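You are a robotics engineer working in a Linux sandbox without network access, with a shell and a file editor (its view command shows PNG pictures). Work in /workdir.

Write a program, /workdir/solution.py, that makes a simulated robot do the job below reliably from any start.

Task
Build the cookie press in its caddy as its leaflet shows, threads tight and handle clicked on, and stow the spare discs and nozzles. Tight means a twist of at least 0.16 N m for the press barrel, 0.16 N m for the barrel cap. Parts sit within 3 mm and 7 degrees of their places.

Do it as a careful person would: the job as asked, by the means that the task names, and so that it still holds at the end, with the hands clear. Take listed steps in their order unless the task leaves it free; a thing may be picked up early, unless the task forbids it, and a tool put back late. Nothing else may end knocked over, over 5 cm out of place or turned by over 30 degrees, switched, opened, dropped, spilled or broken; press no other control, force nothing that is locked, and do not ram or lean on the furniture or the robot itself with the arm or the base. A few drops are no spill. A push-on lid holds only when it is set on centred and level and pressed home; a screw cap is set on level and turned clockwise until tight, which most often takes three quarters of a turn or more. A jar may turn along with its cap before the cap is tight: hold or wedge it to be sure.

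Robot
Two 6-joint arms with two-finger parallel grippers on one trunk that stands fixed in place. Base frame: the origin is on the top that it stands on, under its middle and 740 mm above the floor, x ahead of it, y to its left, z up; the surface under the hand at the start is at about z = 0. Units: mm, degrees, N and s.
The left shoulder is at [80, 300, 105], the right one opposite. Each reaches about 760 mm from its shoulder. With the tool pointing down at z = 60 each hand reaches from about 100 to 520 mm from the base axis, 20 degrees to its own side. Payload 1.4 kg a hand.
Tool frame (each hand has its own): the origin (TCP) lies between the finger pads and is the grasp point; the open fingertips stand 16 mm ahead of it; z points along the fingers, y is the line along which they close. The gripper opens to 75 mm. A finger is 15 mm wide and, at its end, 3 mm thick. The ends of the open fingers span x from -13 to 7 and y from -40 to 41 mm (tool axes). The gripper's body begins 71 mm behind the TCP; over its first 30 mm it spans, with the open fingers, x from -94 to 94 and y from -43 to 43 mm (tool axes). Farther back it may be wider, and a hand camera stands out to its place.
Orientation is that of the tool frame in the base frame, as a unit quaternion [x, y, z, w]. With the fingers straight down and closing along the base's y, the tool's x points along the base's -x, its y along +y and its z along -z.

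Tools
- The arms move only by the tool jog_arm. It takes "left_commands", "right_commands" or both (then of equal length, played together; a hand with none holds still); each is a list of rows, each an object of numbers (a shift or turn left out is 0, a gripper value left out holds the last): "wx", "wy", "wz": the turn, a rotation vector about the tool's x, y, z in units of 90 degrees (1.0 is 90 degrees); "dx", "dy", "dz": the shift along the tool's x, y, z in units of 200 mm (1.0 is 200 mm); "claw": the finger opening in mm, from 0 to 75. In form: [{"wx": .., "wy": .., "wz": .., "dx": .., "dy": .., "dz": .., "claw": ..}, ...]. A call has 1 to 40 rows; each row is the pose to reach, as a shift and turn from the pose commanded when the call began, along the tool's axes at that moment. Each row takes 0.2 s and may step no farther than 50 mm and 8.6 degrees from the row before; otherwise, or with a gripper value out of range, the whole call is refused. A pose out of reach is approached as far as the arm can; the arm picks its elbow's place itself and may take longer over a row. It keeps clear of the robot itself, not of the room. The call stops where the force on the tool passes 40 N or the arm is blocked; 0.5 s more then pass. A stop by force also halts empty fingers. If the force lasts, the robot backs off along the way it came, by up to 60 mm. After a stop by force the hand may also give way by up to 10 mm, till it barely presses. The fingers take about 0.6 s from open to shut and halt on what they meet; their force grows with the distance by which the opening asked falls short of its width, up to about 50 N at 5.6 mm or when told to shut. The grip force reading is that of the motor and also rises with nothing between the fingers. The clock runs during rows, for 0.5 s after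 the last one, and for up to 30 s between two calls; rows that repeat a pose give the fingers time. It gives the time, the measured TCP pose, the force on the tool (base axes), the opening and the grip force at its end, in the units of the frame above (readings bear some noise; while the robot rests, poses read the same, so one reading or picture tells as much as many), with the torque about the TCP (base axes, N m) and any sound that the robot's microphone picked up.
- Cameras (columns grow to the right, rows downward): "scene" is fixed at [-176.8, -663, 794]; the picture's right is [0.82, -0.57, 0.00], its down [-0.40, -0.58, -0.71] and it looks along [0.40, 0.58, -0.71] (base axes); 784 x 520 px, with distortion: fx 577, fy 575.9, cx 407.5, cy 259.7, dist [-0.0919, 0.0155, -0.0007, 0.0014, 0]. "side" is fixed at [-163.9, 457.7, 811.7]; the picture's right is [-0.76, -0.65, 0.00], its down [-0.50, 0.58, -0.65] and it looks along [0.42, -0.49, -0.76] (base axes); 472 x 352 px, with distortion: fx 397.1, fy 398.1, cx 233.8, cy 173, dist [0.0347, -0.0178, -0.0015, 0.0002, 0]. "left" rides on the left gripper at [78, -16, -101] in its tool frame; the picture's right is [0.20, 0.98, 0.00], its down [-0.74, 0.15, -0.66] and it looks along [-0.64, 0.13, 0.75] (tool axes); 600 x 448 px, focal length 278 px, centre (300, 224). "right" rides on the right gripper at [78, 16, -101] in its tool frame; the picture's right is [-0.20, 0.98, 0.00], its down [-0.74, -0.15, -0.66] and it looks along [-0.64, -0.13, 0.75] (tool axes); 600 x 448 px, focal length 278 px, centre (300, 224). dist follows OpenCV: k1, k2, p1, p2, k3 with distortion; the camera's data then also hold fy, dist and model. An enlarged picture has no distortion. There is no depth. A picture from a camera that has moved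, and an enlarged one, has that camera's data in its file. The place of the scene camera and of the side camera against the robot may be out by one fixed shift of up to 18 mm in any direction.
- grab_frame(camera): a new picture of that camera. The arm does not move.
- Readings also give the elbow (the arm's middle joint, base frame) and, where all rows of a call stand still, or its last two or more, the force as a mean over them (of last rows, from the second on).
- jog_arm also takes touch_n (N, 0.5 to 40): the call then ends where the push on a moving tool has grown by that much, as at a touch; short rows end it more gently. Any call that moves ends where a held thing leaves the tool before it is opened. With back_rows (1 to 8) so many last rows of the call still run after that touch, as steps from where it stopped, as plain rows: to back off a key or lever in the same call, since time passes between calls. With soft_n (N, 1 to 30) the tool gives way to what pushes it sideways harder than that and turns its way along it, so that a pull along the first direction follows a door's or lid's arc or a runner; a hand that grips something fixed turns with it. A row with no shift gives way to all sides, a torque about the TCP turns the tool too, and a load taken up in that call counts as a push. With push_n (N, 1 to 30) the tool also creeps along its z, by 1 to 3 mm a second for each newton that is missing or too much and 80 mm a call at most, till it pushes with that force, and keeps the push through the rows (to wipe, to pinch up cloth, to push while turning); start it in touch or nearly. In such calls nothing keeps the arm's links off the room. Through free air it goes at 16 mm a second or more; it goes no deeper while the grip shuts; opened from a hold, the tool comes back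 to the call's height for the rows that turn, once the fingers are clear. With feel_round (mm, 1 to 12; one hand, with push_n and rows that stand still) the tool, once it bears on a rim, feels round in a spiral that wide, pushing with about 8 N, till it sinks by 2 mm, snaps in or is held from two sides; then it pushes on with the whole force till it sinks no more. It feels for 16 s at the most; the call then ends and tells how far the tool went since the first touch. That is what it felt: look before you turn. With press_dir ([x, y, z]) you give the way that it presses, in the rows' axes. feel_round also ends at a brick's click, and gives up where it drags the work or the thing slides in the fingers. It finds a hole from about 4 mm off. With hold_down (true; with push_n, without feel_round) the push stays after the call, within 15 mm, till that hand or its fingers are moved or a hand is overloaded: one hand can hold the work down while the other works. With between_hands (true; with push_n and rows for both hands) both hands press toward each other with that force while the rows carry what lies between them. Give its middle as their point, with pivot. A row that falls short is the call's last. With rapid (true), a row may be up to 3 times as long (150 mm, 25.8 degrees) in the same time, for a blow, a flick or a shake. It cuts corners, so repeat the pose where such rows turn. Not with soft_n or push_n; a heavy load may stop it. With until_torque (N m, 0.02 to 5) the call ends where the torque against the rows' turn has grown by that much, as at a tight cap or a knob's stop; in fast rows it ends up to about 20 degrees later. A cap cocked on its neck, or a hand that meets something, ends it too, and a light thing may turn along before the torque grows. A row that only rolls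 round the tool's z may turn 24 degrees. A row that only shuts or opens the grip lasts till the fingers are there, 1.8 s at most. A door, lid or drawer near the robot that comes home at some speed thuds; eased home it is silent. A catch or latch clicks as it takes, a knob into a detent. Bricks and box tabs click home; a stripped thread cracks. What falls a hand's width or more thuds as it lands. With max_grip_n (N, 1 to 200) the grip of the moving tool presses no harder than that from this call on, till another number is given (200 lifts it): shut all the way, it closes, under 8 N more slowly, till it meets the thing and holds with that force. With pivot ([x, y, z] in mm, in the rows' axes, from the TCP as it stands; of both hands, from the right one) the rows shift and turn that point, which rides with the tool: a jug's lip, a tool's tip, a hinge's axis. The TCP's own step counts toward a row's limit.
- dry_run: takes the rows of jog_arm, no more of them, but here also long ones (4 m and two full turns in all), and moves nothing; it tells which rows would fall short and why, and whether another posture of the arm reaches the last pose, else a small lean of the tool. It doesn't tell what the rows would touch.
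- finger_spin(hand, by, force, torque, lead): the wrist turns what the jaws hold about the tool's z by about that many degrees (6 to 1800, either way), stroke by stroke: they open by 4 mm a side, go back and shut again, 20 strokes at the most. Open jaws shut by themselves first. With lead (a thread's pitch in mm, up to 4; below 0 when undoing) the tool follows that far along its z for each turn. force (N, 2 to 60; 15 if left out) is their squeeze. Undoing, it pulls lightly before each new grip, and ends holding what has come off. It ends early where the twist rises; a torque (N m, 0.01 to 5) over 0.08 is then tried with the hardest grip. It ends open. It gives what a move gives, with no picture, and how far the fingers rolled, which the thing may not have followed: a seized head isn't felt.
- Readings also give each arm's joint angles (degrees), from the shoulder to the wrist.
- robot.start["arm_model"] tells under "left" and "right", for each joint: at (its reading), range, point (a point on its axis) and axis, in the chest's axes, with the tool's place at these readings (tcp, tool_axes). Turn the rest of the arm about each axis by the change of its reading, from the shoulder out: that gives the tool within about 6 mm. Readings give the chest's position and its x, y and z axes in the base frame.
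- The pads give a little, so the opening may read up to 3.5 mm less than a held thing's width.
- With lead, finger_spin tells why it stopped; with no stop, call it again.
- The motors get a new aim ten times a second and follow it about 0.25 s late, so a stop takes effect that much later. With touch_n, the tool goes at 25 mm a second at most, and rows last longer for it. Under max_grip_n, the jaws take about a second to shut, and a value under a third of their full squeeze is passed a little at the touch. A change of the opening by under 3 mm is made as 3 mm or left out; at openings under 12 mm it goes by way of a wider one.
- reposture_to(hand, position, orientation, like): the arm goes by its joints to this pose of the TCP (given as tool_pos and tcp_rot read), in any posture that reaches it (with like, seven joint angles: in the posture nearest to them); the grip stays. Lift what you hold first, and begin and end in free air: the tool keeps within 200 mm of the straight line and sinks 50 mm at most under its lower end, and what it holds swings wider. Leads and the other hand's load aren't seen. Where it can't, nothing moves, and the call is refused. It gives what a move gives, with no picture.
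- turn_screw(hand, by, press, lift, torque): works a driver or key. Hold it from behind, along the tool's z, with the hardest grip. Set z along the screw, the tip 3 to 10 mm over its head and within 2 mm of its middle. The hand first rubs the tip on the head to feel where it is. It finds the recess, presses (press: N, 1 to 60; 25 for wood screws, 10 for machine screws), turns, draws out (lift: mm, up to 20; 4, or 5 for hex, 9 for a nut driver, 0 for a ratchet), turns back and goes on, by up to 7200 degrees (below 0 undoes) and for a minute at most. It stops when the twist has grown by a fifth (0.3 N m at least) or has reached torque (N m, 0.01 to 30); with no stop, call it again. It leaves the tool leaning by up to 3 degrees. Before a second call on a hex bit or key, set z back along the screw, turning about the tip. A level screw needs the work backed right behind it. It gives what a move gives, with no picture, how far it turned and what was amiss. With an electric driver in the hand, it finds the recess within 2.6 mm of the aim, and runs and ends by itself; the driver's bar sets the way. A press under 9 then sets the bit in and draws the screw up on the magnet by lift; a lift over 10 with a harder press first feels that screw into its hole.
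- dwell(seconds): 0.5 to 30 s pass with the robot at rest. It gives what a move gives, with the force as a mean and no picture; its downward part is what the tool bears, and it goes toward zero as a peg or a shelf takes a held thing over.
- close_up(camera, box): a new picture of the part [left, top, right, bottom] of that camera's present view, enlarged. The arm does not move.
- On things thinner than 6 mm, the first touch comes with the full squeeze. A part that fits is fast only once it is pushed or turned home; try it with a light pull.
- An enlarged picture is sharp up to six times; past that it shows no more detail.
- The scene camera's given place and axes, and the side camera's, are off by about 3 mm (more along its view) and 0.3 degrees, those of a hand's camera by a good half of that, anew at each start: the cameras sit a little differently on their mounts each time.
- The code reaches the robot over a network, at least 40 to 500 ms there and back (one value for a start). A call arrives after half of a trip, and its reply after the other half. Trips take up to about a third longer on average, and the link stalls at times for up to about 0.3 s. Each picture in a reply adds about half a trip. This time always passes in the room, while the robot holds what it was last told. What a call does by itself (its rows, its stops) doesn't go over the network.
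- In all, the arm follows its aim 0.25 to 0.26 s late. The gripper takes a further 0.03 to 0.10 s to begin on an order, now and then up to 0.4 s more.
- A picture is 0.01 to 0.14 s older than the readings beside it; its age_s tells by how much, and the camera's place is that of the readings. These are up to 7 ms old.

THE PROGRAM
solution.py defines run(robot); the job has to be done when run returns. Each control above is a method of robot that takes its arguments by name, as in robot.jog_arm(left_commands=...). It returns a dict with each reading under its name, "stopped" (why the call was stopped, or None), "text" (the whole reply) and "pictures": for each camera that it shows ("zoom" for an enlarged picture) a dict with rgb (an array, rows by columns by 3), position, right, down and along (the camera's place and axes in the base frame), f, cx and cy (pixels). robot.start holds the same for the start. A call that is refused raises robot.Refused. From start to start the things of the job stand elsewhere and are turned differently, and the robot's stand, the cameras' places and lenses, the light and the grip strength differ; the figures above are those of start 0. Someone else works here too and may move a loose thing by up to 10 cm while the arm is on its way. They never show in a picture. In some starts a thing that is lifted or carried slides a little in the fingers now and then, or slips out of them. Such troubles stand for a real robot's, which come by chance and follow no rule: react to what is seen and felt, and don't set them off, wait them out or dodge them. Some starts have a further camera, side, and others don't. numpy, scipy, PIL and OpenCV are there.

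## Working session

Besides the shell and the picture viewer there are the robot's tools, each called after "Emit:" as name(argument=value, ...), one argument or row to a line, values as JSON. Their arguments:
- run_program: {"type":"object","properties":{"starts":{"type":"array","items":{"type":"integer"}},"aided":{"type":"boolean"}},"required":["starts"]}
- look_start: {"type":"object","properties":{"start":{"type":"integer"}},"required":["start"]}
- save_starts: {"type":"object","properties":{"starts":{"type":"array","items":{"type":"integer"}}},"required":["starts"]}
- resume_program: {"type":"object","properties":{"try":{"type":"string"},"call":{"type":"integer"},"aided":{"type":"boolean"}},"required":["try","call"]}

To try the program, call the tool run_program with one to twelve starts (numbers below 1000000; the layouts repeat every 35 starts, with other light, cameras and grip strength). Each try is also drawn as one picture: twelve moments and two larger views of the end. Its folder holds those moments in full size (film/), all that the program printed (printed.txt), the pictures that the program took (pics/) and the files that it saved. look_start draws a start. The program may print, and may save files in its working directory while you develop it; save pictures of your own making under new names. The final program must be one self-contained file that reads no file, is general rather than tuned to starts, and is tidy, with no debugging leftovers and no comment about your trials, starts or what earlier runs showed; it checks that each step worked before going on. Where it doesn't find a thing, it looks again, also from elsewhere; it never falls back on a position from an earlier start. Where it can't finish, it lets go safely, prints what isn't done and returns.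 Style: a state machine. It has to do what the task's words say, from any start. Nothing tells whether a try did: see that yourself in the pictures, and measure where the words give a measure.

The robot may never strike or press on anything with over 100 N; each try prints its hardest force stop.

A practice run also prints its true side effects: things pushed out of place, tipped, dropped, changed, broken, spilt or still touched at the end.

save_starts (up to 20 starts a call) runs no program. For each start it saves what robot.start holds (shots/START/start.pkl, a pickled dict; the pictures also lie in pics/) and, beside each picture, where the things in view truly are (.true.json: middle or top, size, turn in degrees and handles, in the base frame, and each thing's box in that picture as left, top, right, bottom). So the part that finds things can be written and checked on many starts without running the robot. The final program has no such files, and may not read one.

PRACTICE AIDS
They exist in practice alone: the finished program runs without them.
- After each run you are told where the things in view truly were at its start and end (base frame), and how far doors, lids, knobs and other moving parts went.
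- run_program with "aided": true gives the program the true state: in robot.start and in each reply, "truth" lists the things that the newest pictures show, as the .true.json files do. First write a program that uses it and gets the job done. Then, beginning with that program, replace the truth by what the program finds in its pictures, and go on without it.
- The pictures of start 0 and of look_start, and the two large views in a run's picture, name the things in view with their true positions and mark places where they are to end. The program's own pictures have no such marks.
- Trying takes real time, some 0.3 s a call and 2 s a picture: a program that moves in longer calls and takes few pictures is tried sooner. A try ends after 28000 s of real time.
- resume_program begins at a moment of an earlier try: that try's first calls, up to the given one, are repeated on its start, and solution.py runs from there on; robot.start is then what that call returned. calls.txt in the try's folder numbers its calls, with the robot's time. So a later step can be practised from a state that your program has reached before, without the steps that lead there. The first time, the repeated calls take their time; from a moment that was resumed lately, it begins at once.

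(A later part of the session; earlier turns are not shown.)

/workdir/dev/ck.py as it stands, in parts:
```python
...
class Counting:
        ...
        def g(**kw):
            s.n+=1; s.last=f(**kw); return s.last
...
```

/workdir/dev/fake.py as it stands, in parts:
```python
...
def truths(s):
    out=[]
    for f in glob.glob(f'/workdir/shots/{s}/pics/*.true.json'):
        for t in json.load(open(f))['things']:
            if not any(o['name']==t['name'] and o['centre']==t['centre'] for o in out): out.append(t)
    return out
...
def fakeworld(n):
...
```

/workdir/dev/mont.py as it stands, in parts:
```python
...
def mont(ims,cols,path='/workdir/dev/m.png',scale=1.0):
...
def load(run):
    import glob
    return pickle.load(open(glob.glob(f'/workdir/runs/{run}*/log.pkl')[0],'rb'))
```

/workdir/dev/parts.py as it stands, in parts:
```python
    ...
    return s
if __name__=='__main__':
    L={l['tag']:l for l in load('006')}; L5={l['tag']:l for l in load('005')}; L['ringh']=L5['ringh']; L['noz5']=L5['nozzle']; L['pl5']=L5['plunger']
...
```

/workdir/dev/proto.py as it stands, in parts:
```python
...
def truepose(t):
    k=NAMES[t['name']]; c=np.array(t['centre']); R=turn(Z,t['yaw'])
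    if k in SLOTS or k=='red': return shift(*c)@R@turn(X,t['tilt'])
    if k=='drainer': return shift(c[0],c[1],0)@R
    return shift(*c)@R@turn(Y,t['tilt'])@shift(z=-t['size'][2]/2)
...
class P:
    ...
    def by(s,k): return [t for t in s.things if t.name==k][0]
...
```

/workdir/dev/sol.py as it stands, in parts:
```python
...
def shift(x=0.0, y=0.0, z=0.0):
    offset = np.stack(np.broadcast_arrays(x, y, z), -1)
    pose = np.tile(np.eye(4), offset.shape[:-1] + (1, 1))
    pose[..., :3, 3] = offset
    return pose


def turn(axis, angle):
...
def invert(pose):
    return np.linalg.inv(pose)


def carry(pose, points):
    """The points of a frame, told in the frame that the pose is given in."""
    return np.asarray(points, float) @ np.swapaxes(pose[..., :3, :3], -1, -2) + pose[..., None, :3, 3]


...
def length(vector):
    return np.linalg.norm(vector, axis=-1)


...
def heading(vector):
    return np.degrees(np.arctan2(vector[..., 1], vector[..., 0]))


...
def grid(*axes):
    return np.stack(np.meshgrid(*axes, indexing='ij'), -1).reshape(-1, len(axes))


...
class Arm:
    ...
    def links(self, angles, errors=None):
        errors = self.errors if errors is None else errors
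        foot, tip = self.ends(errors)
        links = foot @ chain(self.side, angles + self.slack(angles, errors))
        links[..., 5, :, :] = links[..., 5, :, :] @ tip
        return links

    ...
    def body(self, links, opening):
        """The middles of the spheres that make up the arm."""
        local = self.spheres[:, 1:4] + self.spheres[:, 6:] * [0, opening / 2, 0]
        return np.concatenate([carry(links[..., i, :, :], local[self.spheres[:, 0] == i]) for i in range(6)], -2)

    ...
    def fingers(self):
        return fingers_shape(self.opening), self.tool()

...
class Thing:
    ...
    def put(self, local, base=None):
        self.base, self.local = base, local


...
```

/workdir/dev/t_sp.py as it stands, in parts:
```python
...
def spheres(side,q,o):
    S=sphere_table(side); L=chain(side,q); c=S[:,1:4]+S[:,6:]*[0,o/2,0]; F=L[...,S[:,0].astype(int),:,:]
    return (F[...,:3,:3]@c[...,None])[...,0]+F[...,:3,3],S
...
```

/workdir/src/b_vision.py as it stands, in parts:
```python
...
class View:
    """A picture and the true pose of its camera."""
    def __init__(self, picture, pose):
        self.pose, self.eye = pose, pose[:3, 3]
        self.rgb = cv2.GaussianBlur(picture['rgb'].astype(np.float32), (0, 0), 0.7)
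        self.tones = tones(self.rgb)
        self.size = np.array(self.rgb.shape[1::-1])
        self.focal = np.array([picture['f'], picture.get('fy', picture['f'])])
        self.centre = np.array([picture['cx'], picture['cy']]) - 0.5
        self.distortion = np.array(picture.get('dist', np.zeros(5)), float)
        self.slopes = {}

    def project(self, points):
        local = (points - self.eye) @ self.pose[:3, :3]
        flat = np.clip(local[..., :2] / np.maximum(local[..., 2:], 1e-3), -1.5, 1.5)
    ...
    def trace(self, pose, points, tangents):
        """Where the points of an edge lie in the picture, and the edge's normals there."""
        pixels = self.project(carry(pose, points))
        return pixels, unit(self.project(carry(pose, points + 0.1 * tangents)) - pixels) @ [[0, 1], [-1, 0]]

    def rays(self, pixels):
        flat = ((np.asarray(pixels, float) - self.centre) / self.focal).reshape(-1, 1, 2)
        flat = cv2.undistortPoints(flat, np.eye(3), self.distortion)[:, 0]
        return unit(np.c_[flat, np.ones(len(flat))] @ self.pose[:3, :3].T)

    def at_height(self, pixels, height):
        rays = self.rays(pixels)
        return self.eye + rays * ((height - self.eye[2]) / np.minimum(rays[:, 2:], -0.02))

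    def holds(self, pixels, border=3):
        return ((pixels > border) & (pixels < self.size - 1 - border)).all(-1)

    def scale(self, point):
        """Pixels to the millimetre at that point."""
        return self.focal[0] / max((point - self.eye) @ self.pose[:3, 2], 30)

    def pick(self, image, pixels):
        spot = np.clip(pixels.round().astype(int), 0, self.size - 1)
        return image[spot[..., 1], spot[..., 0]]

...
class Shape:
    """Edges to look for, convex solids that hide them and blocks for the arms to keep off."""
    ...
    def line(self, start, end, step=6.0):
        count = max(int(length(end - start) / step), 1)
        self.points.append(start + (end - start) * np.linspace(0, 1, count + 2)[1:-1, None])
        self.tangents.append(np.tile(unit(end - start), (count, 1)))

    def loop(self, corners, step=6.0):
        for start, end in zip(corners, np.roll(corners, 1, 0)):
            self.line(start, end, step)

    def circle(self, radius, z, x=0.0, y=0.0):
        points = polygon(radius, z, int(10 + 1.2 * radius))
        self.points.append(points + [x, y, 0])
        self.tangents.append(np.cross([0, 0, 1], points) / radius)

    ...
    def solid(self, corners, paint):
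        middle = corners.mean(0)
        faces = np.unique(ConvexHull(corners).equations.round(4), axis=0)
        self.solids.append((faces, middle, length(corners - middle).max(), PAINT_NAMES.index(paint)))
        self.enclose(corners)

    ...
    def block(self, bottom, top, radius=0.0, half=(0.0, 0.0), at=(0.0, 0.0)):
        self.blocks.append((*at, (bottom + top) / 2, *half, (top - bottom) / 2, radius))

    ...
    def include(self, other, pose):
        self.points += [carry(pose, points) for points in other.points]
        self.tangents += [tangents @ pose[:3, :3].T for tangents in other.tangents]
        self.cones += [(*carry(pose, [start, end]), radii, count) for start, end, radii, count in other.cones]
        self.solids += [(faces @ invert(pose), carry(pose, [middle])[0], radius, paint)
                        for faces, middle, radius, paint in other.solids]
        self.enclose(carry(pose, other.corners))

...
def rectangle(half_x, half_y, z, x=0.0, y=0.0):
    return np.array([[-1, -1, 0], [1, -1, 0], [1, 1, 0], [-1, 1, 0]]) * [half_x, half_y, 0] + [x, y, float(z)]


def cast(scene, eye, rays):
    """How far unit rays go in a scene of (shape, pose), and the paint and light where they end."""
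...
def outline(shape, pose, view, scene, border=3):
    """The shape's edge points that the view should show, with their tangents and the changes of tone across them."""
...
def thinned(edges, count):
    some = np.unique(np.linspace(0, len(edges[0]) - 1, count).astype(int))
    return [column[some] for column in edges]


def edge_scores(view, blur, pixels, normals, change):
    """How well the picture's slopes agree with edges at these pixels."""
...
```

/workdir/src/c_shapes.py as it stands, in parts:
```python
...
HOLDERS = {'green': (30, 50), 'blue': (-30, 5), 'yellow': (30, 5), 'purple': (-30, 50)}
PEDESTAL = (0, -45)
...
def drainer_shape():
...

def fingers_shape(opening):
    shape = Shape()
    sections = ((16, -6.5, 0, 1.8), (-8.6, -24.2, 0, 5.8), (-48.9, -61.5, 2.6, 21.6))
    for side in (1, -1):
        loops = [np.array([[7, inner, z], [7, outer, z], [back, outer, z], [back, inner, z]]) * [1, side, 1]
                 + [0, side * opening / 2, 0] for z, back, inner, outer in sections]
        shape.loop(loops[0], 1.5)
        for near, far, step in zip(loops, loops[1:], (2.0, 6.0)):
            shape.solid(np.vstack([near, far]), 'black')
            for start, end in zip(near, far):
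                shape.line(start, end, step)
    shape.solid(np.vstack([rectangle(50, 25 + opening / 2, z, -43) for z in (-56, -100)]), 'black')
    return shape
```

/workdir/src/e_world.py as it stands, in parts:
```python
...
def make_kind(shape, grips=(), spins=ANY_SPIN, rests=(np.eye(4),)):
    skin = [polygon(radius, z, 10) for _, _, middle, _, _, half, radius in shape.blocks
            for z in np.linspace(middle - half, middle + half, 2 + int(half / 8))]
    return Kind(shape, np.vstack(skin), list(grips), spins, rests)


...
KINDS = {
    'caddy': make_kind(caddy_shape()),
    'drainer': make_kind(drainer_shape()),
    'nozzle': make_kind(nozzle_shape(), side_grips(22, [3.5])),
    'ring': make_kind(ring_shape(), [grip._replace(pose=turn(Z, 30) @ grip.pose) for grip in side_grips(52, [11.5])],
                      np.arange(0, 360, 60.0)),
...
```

View /workdir/dev/m.png

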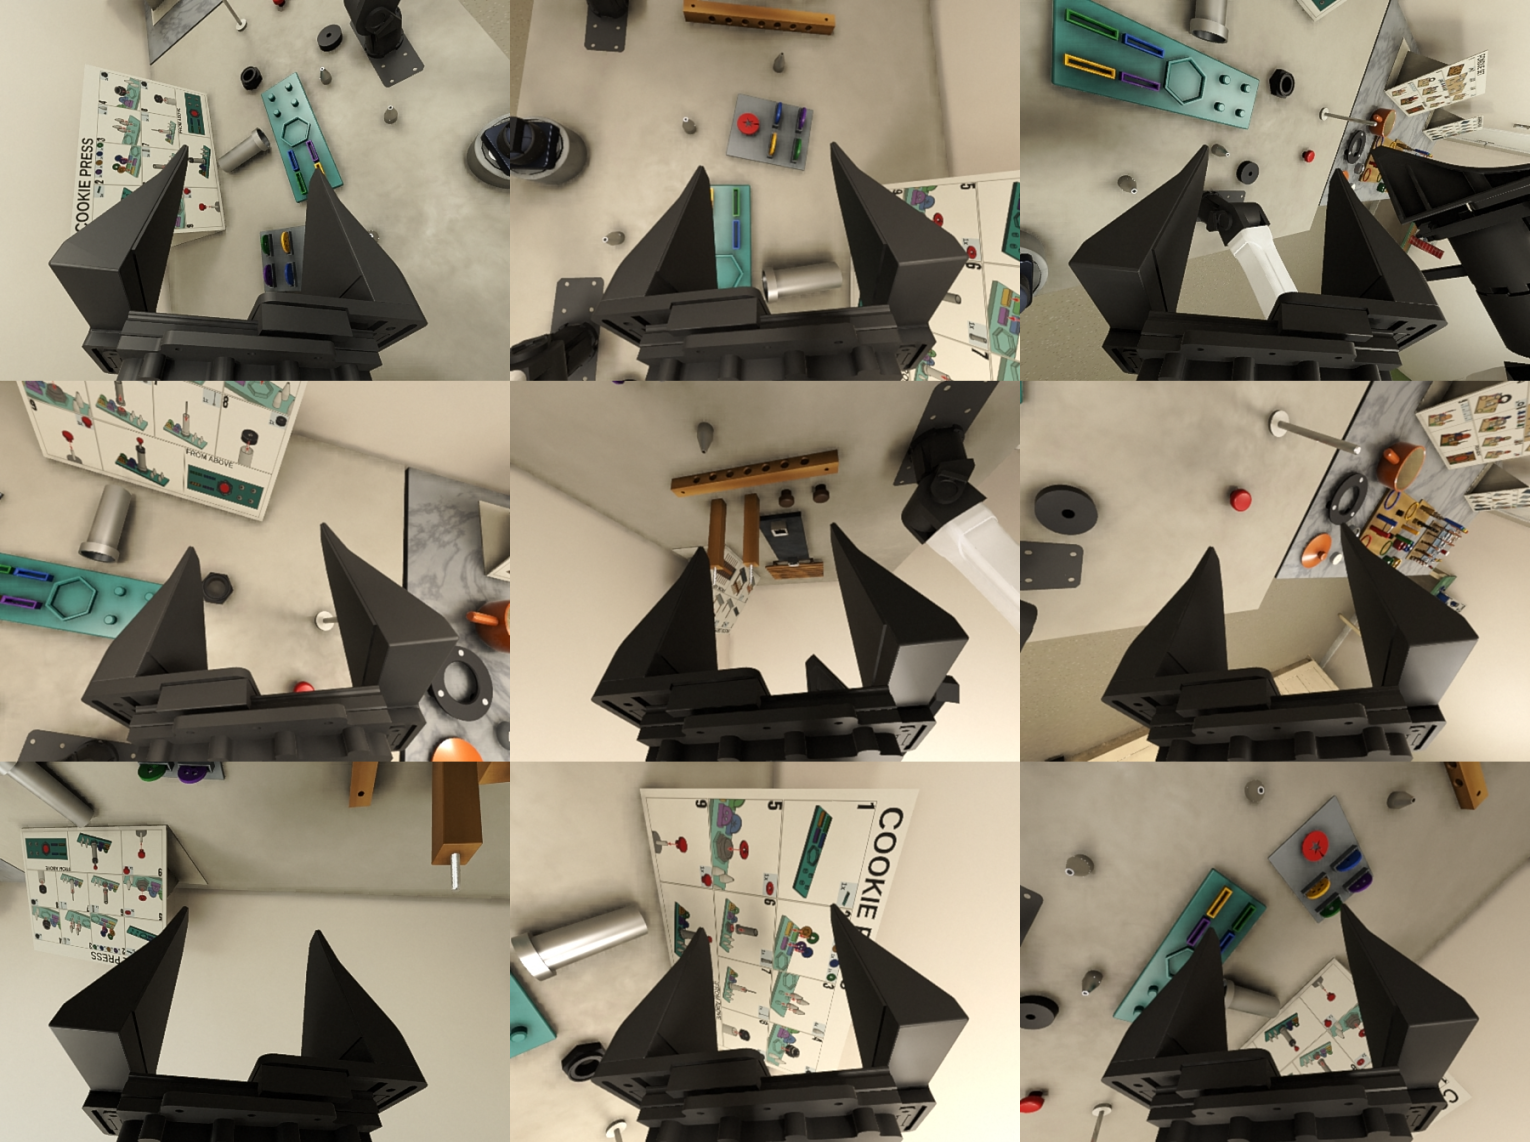

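```bash
cd /workdir; for d in runs/020_*; do echo $d $(stat -c %y $d/pics/000_left.png $d/film.png | cut -c12-19); done
python - <<'EOF'
p='src/b_vision.py'; s=open(p).read()
s=s.replace('''        self.slopes = {}

''','''        self.slopes = {}
        self.clear = np.ones(self.rgb.shape[:2], bool)

''',1)
s=s.replace('''    def scale(self, point):''','''    def shows(self, pixels, border=3):
        return self.holds(pixels, border) & self.pick(self.clear, pixels)

    def scale(self, point):''')
s=s.rstrip('\n')+'''


def sweep(shape, rest, view, spots, turns):
    """Tries the resting shape at each spot of the table; gives the best score there and the pose that has it."""
    middle = carry(rest, [shape.middle])[0]
    centred = shift(-middle[X], -middle[Y]) @ rest
    away = spots - view.eye[:2]
    scores, poses = np.zeros(len(spots)), np.zeros((len(spots), 4, 4))
    bands = (9 * np.arctan2(length(away), view.eye[Z])).astype(int)
    for band in np.unique(bands):
        members = np.flatnonzero(bands == band)
        places = shift(*spots[members].T) @ turn(Z, heading(away[members]))
        typical = length(view.project(np.c_[spots[members], 0 * members]) - view.centre).argmin()
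        blur = np.clip(round(0.1 * shape.reach * view.scale(places[typical, :3, 3])) / 2, 1, 4)
        for angle in turns:
            tried = places @ (turn(Z, angle) @ centred)
            edges = outline(shape, tried[typical], view, [], -1e6)
            if len(edges[0]) < 10:
                continue
            points, tangents, change = thinned(edges, 48)
            pixels, normals = view.trace(tried, points, tangents)
            shown = view.shows(pixels)
            score = (edge_scores(view, blur, pixels, normals, change) * shown).sum(1)
            score /= np.maximum(shown.sum(1), 0.8 * len(points))
            better = score > scores[members]
            scores[members[better]], poses[members[better]] = score[better], tried[better]
    return scores, poses


def relief(view, others):
    """Points on the surfaces that a view shows, from other views taken close by."""
    def detail(of):
        shade = np.log(of.rgb.sum(-1) + 40)
        return (shade - cv2.GaussianBlur(shade, (0, 0), 3)) * of.clear

    def lens(of):
        return np.array([[of.focal[0], 0, of.centre[0]], [0, of.focal[1], of.centre[1]], [0, 0, 1]])

    def window(image):
        return cv2.blur(image, (9, 9))

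    own = detail(view)
    energy = window(own * own)
    rows, columns = np.nonzero((energy > 2e-4) & ndimage.binary_erosion(view.clear, iterations=6))
    nearness = np.linspace(1 / 1100, 1 / 100, 150)
    costs = np.zeros((len(nearness), len(rows)), np.float32)
    for other in others:
        theirs, move = detail(other), invert(other.pose) @ view.pose
        for cost, near in zip(costs, nearness):
            plane = lens(other) @ (move[:3, :3] + np.outer(move[:3, 3], [0, 0, near])) @ invert(lens(view))
            warped = cv2.warpPerspective(theirs, plane, tuple(view.size), flags=cv2.INTER_LINEAR | cv2.WARP_INVERSE_MAP)
            cost += (1 - 2 * window(own * warped) / (energy + window(warped * warped) + 1e-5))[rows, columns]
    best, least = costs.argmin(0), costs.min(0)
    rival = np.where(np.abs(np.arange(len(nearness))[:, None] - best) > 5, costs, 9).min(0)
    sure = (least < 0.2 * len(others)) & (rival > 1.8 * least + 0.15) & (best > 0)
    flat = (np.c_[columns, rows][sure] - view.centre) / view.focal
    return carry(view.pose, np.c_[flat, np.ones(len(flat))] / nearness[best[sure], None])


'''
open(p,'w').write(s)
EOF
cat > dev/t_sw.py <<'EOF'
from fake import *
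import sys
def world(n,run='020'):
    L=pickle.load(open(glob.glob(f'/workdir/runs/{run}_start{n}/log.pkl')[0],'rb')); w=fakeworld(n)
    for a,e,l in zip(w.arms,L['errors'],L['lens']): a.errors,a.lens=e,l
    C=[t for t in w.things if t.name=='caddy'][0]; D=L['caddy']@invert(C.pose)
    for t in w.things: t.put(D@t.pose)
    return L,w
def mkview(w,g):
    v=View(g['pic'],g['pose']); arm=[a for a in w.arms if a.name==g['arm']][0]
    for a,q in zip(w.arms,g['angles']): a.angles=q; a.opening=75
    px=grid(np.arange(0,v.size[1],4),np.arange(0,v.size[0],4))[:,::-1]; rays=v.rays(px)
    hid=np.isfinite(cast([arm.fingers()],v.eye,rays)[0])
    for a in w.arms:
        big=(a.spheres[:,4]>10)&((a.spheres[:,0]<5)|(a is not arm)); c=a.body(a.links(a.angles),75)[big]-v.eye; r=a.spheres[big,4]+5
        d=rays@c.T; hid|=((d>0)&((c*c).sum(1)-d*d<r*r)).any(1)
    hid=hid.reshape(-1,len(range(0,v.size[0],4))); v.clear=cv2.resize((~ndimage.binary_dilation(hid)).astype(np.uint8),tuple(v.size))>0
    return v
if __name__=='__main__':
  n=int(sys.argv[1]); L,w=world(n); ims=[]; P=[]
  for st in L['stops']:
    t0=time.time(); vs=[mkview(w,g) for g in st]; p=relief(vs[0],vs[1:]); P.append(p); print(len(p),round(time.time()-t0,1),[round(length(v.eye-vs[0].eye)) for v in vs[1:]],end='; ')
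    im=vs[0].rgb.astype(np.uint8).copy(); im[~vs[0].clear]//=3; uv=vs[0].project(p).round().astype(int)
    im[uv[:,1],uv[:,0]]=cv2.applyColorMap(np.clip(p[:,2]+20,0,255).astype(np.uint8)[:,None],cv2.COLORMAP_JET)[:,0,::-1]; ims.append(im)
  P=np.vstack(P); P=P[P[:,2]>22]; H=np.zeros((448,600)); ij=np.c_[(750-P[:,0])/2.2,(750-P[:,1])/3].astype(int); ok=(ij>=0).all(1)&(ij<[448,600]).all(1)
  np.maximum.at(H,tuple(ij[ok].T),P[ok,2]); im=cv2.applyColorMap(np.clip(H+20,0,255).astype(np.uint8),cv2.COLORMAP_JET)[...,::-1].copy(); im[H==0]=255
  for t in w.things: cv2.circle(im,(int((750-t.middle[1])/3),int((750-t.middle[0])/2.2)),9,(0,0,0))
  mont(ims[:5]+[im],3,scale=0.85)
EOF
cd dev; python t_sw.py 1
```

```text
runs/020_start0 00:00:00 00:00:00
runs/020_start1 00:00:00 00:00:00
runs/020_start19 00:00:00 00:00:00
runs/020_start27 00:00:00 00:00:00
runs/020_start6 00:00:00 00:00:00
runs/020_start8 00:00:00 00:00:00
21212 1.4 [31, 35]; 23315 1.2 [36, 32]; 10839 1.4 [45, 37]; 38247 1.5 [30, 33]; 14021 1.2 [37, 31]; 25119 1.1 [26, 26]; 20261 1.3 [23, 28]; 26413 1.4 [50, 34]; 
```

View /workdir/dev/m.png

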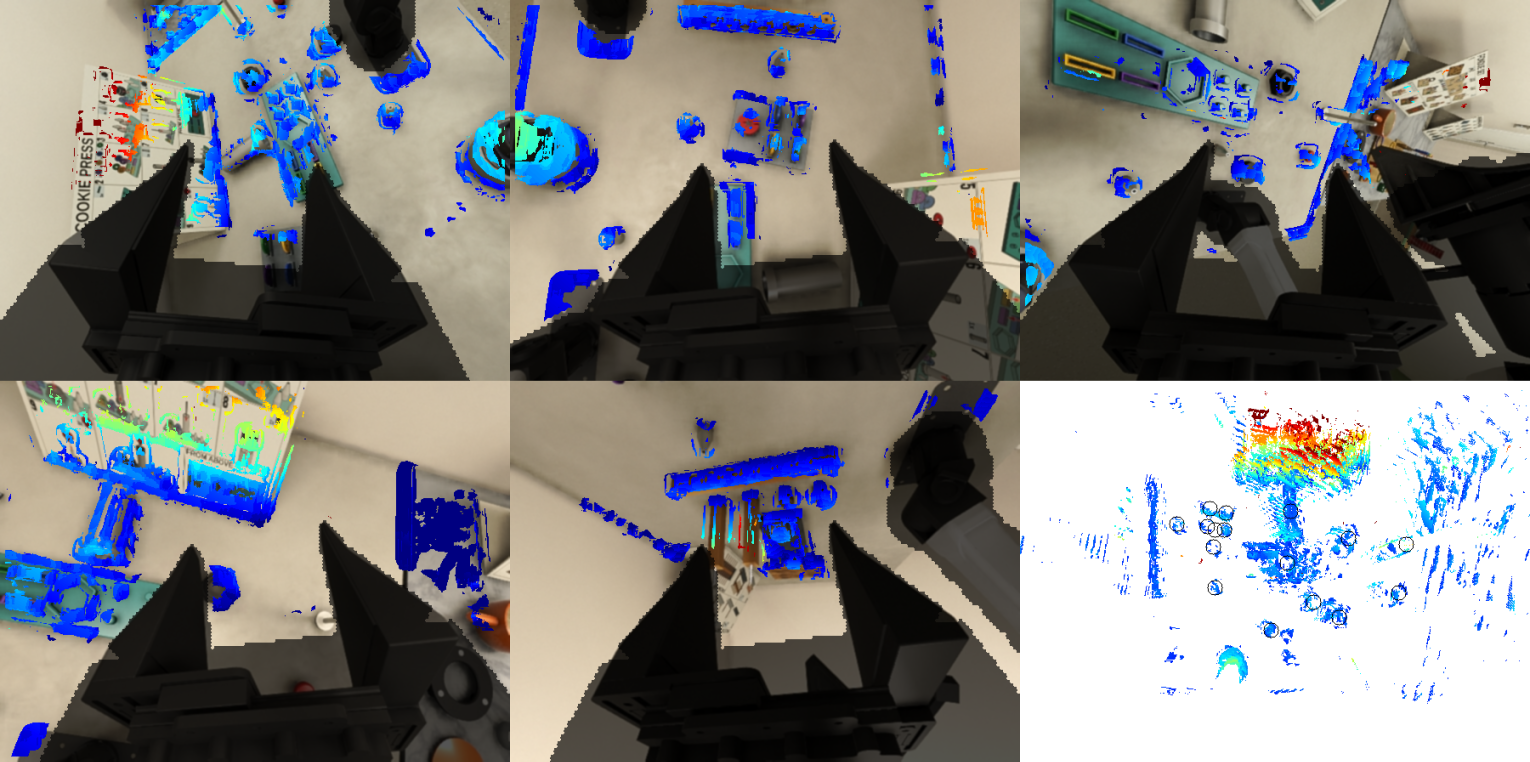

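```bash
cd /workdir; python - <<'EOF'
p='src/b_vision.py'; s=open(p).read(); s=s[:s.index('def relief(')]; open(p,'w').write(s)
EOF
cd dev; cat > t1.py <<'EOF'
from t_sw import *
seen=set()
for n in range(35):
    for t in truths(n):
        if 'leaflet' in t['name']: print(n,{k:v for k,v in t.items() if k!='box'})
ims=[]
for n in (0,1,6,8,27):
    L,w=world(n); T=None
    for st in L['stops']:
        for t in st[0]['truth']:
            if t['name']=='cookie press leaflet': T=t
    print(n,T and {k:v for k,v in T.items() if k!='box'})
EOF
python t1.py | cut -c1-220 | tail -12
```

```text
0 {'name': 'cookie press leaflet', 'centre': [603.0, -92.0, 133.0], 'size': [420.0, 193.0, 265.0], 'yaw': -89.0, 'tilt': 0, 'foot_top_z': [0.0, 265.0]}
1 {'name': 'cookie press leaflet', 'centre': [606.0, -263.0, 133.0], 'size': [420.0, 193.0, 265.0], 'yaw': -93.0, 'tilt': 0, 'foot_top_z': [0.0, 265.0]}
6 None
8 None
27 None
```

```bash
cd /workdir/dev; cat > t1.py <<'EOF'
from t_sw import *
ims=[]
for n,c,yaw in ((0,(603,-92),-89),(1,(606,-263),-93)):
    L,w=world(n); C0=truepose([t for t in truths(n) if t['name']=='cookie press caddy'][0]); D=L['caddy']@invert(C0)
    T=D@shift(*c)@turn(Z,yaw)@shift(0,-96.5,0)@turn(X,63)
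    sh=Shape(); sh.loop(rectangle(210,148.5,0,0,148.5),10); sh.solid(np.vstack([rectangle(210,148.5,z,0,148.5) for z in(0,-3)]),'white')
    vs=[mkview(w,st[0]) for st in L['stops']]; G=carry(T,grid(np.linspace(-200,200,9),np.linspace(10,290,7),[0]))
    vs=sorted(vs,key=lambda v:-v.shows(v.project(G)).mean())[:3]
    uv=grid(np.arange(320,-20,-1/1.2),np.arange(-230,230,1/1.2))[:,::-1]
    for v in vs:
        px=v.project(carry(T,np.c_[uv,0*uv[:,0]])).reshape(408,-1,2).astype(np.float32); im=cv2.remap(v.rgb,px,None,cv2.INTER_CUBIC).clip(0,255).astype(np.uint8)
        for x in range(-200,201,100): cv2.line(im,(int((x+230)*1.2),0),(int((x+230)*1.2),12),(255,0,0))
        for y in range(0,301,50): cv2.line(im,(0,int((320-y)*1.2)),(12,int((320-y)*1.2)),(255,0,0))
        ims.append(im)
mont(ims,3,scale=0.92)
EOF
python t1.py
```

```text
(no output)
```

View /workdir/dev/m.png

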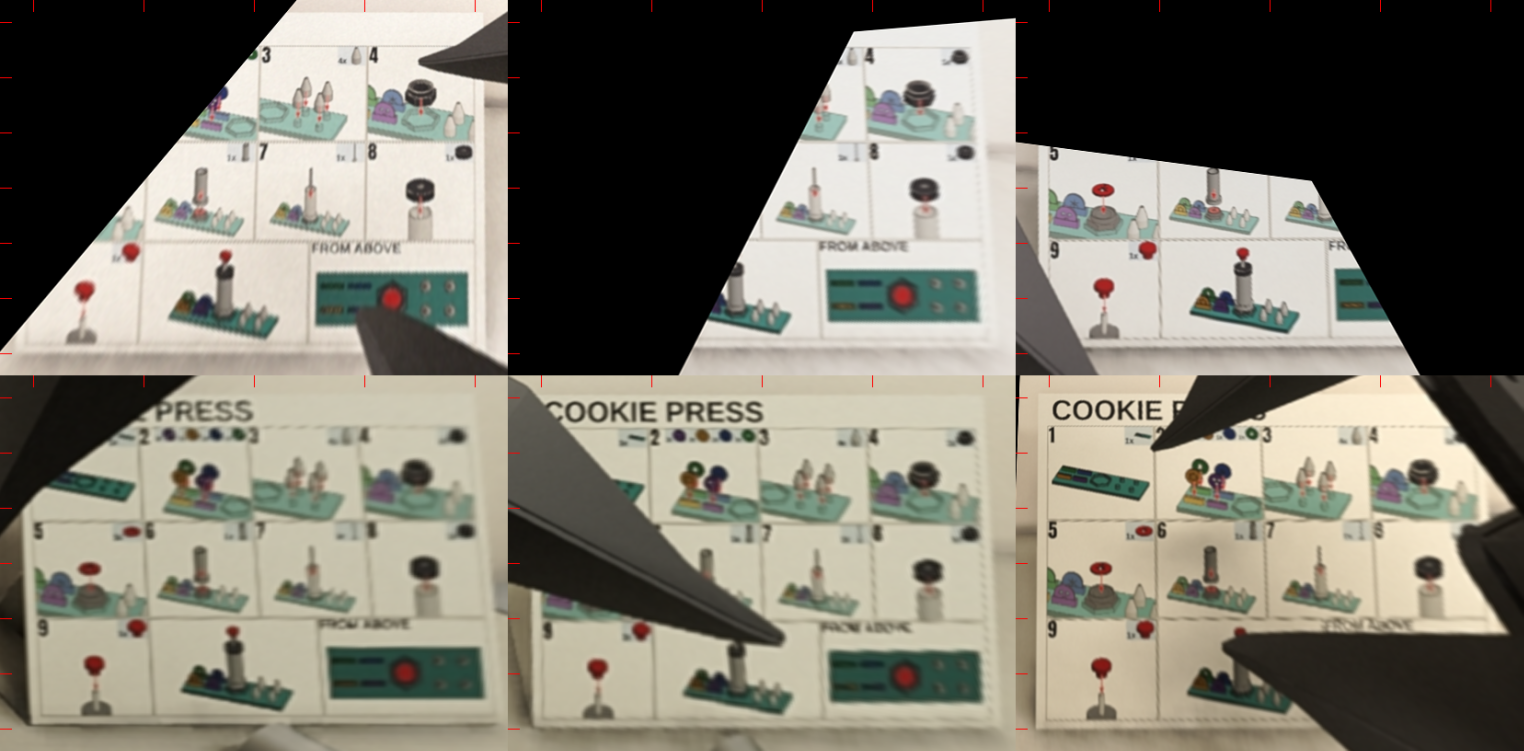

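```bash
cd /workdir; python - <<'EOF'
p='src/c_shapes.py'; s=open(p).read()
s=s.replace('''def fingers_shape(''','''def leaflet_shape():
    shape = Shape()
    for half_x, half_y, x, y, z, paint in ((210, 148.5, 0, 0, 0, 'white'), (69, 24, 125, -99, 0.2, 'teal')):
        shape.loop(rectangle(half_x, half_y, z, x, y), 9.0 if z else 22.0)
        shape.solid(np.vstack([rectangle(half_x, half_y, height, x, y) for height in (-3, z)]), paint)
    for y in (-139, -51, 36, 123):
        shape.line(np.array([-198, y, 0.0]), np.array([198, y, 0.0]), 30.0)
    for x, bottom in ((-99, -139), (0, -51), (99, -51)):
        shape.line(np.array([x, bottom, 0.0]), np.array([x, 123, 0.0]), 30.0)
    shape.block(-12, 3, half=(213, 151))
    return shape


def fingers_shape(''')
open(p,'w').write(s)
p='src/e_world.py'; s=open(p).read()
s=s.replace("""    'drainer': make_kind(drainer_shape()),
""","""    'drainer': make_kind(drainer_shape()),
    'leaflet': make_kind(leaflet_shape(), rests=[shift(z=133.5) @ turn(X, 63)]),
""")
open(p,'w').write(s)
EOF
cd dev; cat > t2.py <<'EOF'
from t_sw import *
def drainer_full():
    sh=Shape(); sh.include(KINDS['drainer'].shape,np.eye(4)); sh.include(KINDS['red'].shape,shift(*PEDESTAL,18))
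    for c,at in HOLDERS.items(): sh.include(KINDS[c].shape,shift(*at,26)@turn(X,90))
    return sh
SPEC={'caddy':(KINDS['caddy'].shape,np.eye(4),np.arange(0,360,8.),12),'leaflet':(KINDS['leaflet'].shape,KINDS['leaflet'].rests[0],np.arange(0,360,5.),14),
 'drainer':(drainer_full(),np.eye(4),np.arange(0,360,10.),8),'barrel':(KINDS['barrel'].shape,KINDS['barrel'].rests[1],np.arange(0,360,10.),7),
 'ring':(KINDS['ring'].shape,np.eye(4),np.arange(0,60,15.),4),**{k:(KINDS[k].shape,np.eye(4),[0],3) for k in('nozzle','cap','handle','plunger')}}
def busy_spots(v,sh,rest,step):
    spots=grid(np.arange(-60,680,step),np.arange(-950,750,step)); mid=carry(rest,[sh.middle])[0]; P=np.c_[spots,np.full(len(spots),mid[2])]
    if not hasattr(v,'gap'):
        soft=cv2.GaussianBlur(v.tones,(0,0),1.0); g=length(np.dstack([cv2.Sobel(soft,-1,1,0),cv2.Sobel(soft,-1,0,1)]))/8
        v.gap=ndimage.distance_transform_edt(~((g>0.008)&v.clear))
    px=v.project(P); d=length(P-v.eye)
    return spots[v.shows(px,0)&(d<750)&(v.pick(v.gap,px)<14*v.focal[0]/d+1)]
if __name__=='__main__':
  n=int(sys.argv[1]); L,w=world(n); vs=[mkview(w,st[0]) for st in L['stops']]
  for k in sys.argv[2:] or SPEC:
    sh,rest,turns,step=SPEC[k]; t0=time.time(); out=[]
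    tr=[t.middle[:2] for t in w.things if t.name==k] or [np.array({0:(580,-92),1:(583,-263)}.get(n,(0,0)))]
    for v in vs:
        spots=busy_spots(v,sh,rest,step)
        if not len(spots): out.append('-'); continue
        sc,poses=sweep(sh,rest,v,spots,turns); d=np.min([length(spots-p) for p in tr],0)
        hit=[sc[length(spots-p)<15+step].max(initial=0) for p in tr]; f=np.where(d>40,sc,0).argmax()
        near=min(w.things,key=lambda t:length(t.middle[:2]-spots[f])); tag=near.name[:3] if length(near.middle[:2]-spots[f])<near.shape.reach+10 else ''
        out.append('/'.join(f'{100*h:.0f}' for h in hit if h>0.1)+f'({100*sc[f]:.0f}{tag})')
    print(n,k,f'{(time.time()-t0)/len(vs):.1f}s',' '.join(out),flush=True)
EOF
export OMP_NUM_THREADS=1 OPENBLAS_NUM_THREADS=1; python -c "import util"; (python t2.py 0 > o0.txt 2>&1 & python t2.py 1 > o1.txt 2>&1; wait); cat o0.txt o1.txt
```

```text
0 caddy 2.5s 25(15bar) (12) 12(11) 11(11cad) 18(11) (7) (15) 13(9)
0 leaflet 1.2s 29(40cad) (39) (61) (55) 28(32cad) (39) (53) 37(45)
0 drainer 2.8s 28(21cad) 51(10) (8rin) (14) 39(18cad) 27(12) (8) 42(19cad)
0 barrel 2.0s 45(50rin) (47) 37(39) (54) (51cad) (53) (48) (46cad)
0 ring 0.6s 67(47cap) 19(19) 49(24bar) (53cap) 33(24cad) (19) (29) (20)
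0 nozzle 0.3s 49/16(51red) 44/39/42/49(42) (39han) (46) 46/43(47cad) 47/47(36) (36) (43yel)
0 cap 0.3s 72(64rin) (27rin) (43rin) 69(21cad) (45rin) (24red) (37) (23red)
0 handle 0.3s 53(55red) (31) 17(17) 66(23) (73red) (38red) (16) (42red)
0 plunger 0.3s (46) (47) 40(38) (42cad) (50cad) (55red) (38) (39)
1 caddy 2.5s 39(14cad) (11noz) 23(13cap) 25(12cad) (9) (17) (19bar) (10)
1 leaflet 1.3s 47(53cad) (51noz) (36plu) 50(56) (82) (61) 45(53) 39(48)
1 drainer 2.8s 32(13cad) 40(14) (16cad) (18cad) (11) (11) (7) (10bar)
1 barrel 2.0s 47(53) (41dra) 30(53cad) 42(54) (59) (52) 34(44) 43(49)
1 ring 0.6s 59(41cap) (23) 61(53cap) 48(27) (26) (47cap) (29) 51(18)
1 nozzle 0.3s 51/26/49(47cad) 51/55/42(46red) 47/43(47cad) (58cad) 63(41) (38cap) (54) (39)
1 cap 0.3s 65(59rin) (31) 76(58rin) (56rin) (34) 72(25) (34bar) (42rin)
1 handle 0.3s (16) (69red) 54(11rin) (29) (28) 68(18) (17) (20)
1 plunger 0.3s (46cad) (54cad) 49(63) 17(44cad) (49) 56(33) (42) (35)
```

```bash
cd /workdir/dev; cat > t3.py <<'EOF'
from t_sw import *
def busy(v):
    soft=cv2.GaussianBlur(v.tones,(0,0),0.8)
    steep=length(np.dstack([cv2.Sobel(soft,-1,1,0),cv2.Sobel(soft,-1,0,1)]))/8
    px=grid(np.arange(0,v.size[1],4),np.arange(0,v.size[0],4))[:,::-1]; at=v.at_height(px,0)
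    ok=v.pick(v.clear&(steep<0.004),px)&(at[:,0]<680)&(at[:,0]>-50)&(length(at-v.eye)<900)
    table=np.median(v.pick(soft,px)[ok],0)
    hue=length(soft[...,:2]-table[:2]); dark=table[2]-soft[...,2]
    return steep,hue,dark
if __name__=='__main__':
    ims=[]
    for n,k in ((0,0),(0,1),(0,4),(1,0),(1,4),(6,1),(8,3),(27,1),(27,4)):
        L,w=world(n); v=mkview(w,L['stops'][k][0]); steep,hue,dark=busy(v); print(n,k,np.percentile(steep[v.clear],[25,50]).round(4)*1000)
        im=v.rgb.copy()*0.8; im[dark>0.2]=(0,0,255); im[hue>0.07]=(0,200,0); im[steep>0.006]=(255,255,0); im[steep>0.011]=(255,0,0); im[~v.clear]=0; ims.append(im.astype(np.uint8)[:330])
    mont(ims,3,scale=0.85)
EOF
python t3.py | tr '\n' ' '
```

```text
0 0 [0.6 1.2] 0 1 [1.1 1.5] 0 4 [0.6 1.2] 1 0 [0.8 1.3] 1 4 [0.7 1. ] 6 1 [0.7 1.1] 8 3 [1.1 2. ] 27 1 [0.8 1.7] 27 4 [0.8 1.7] 
```

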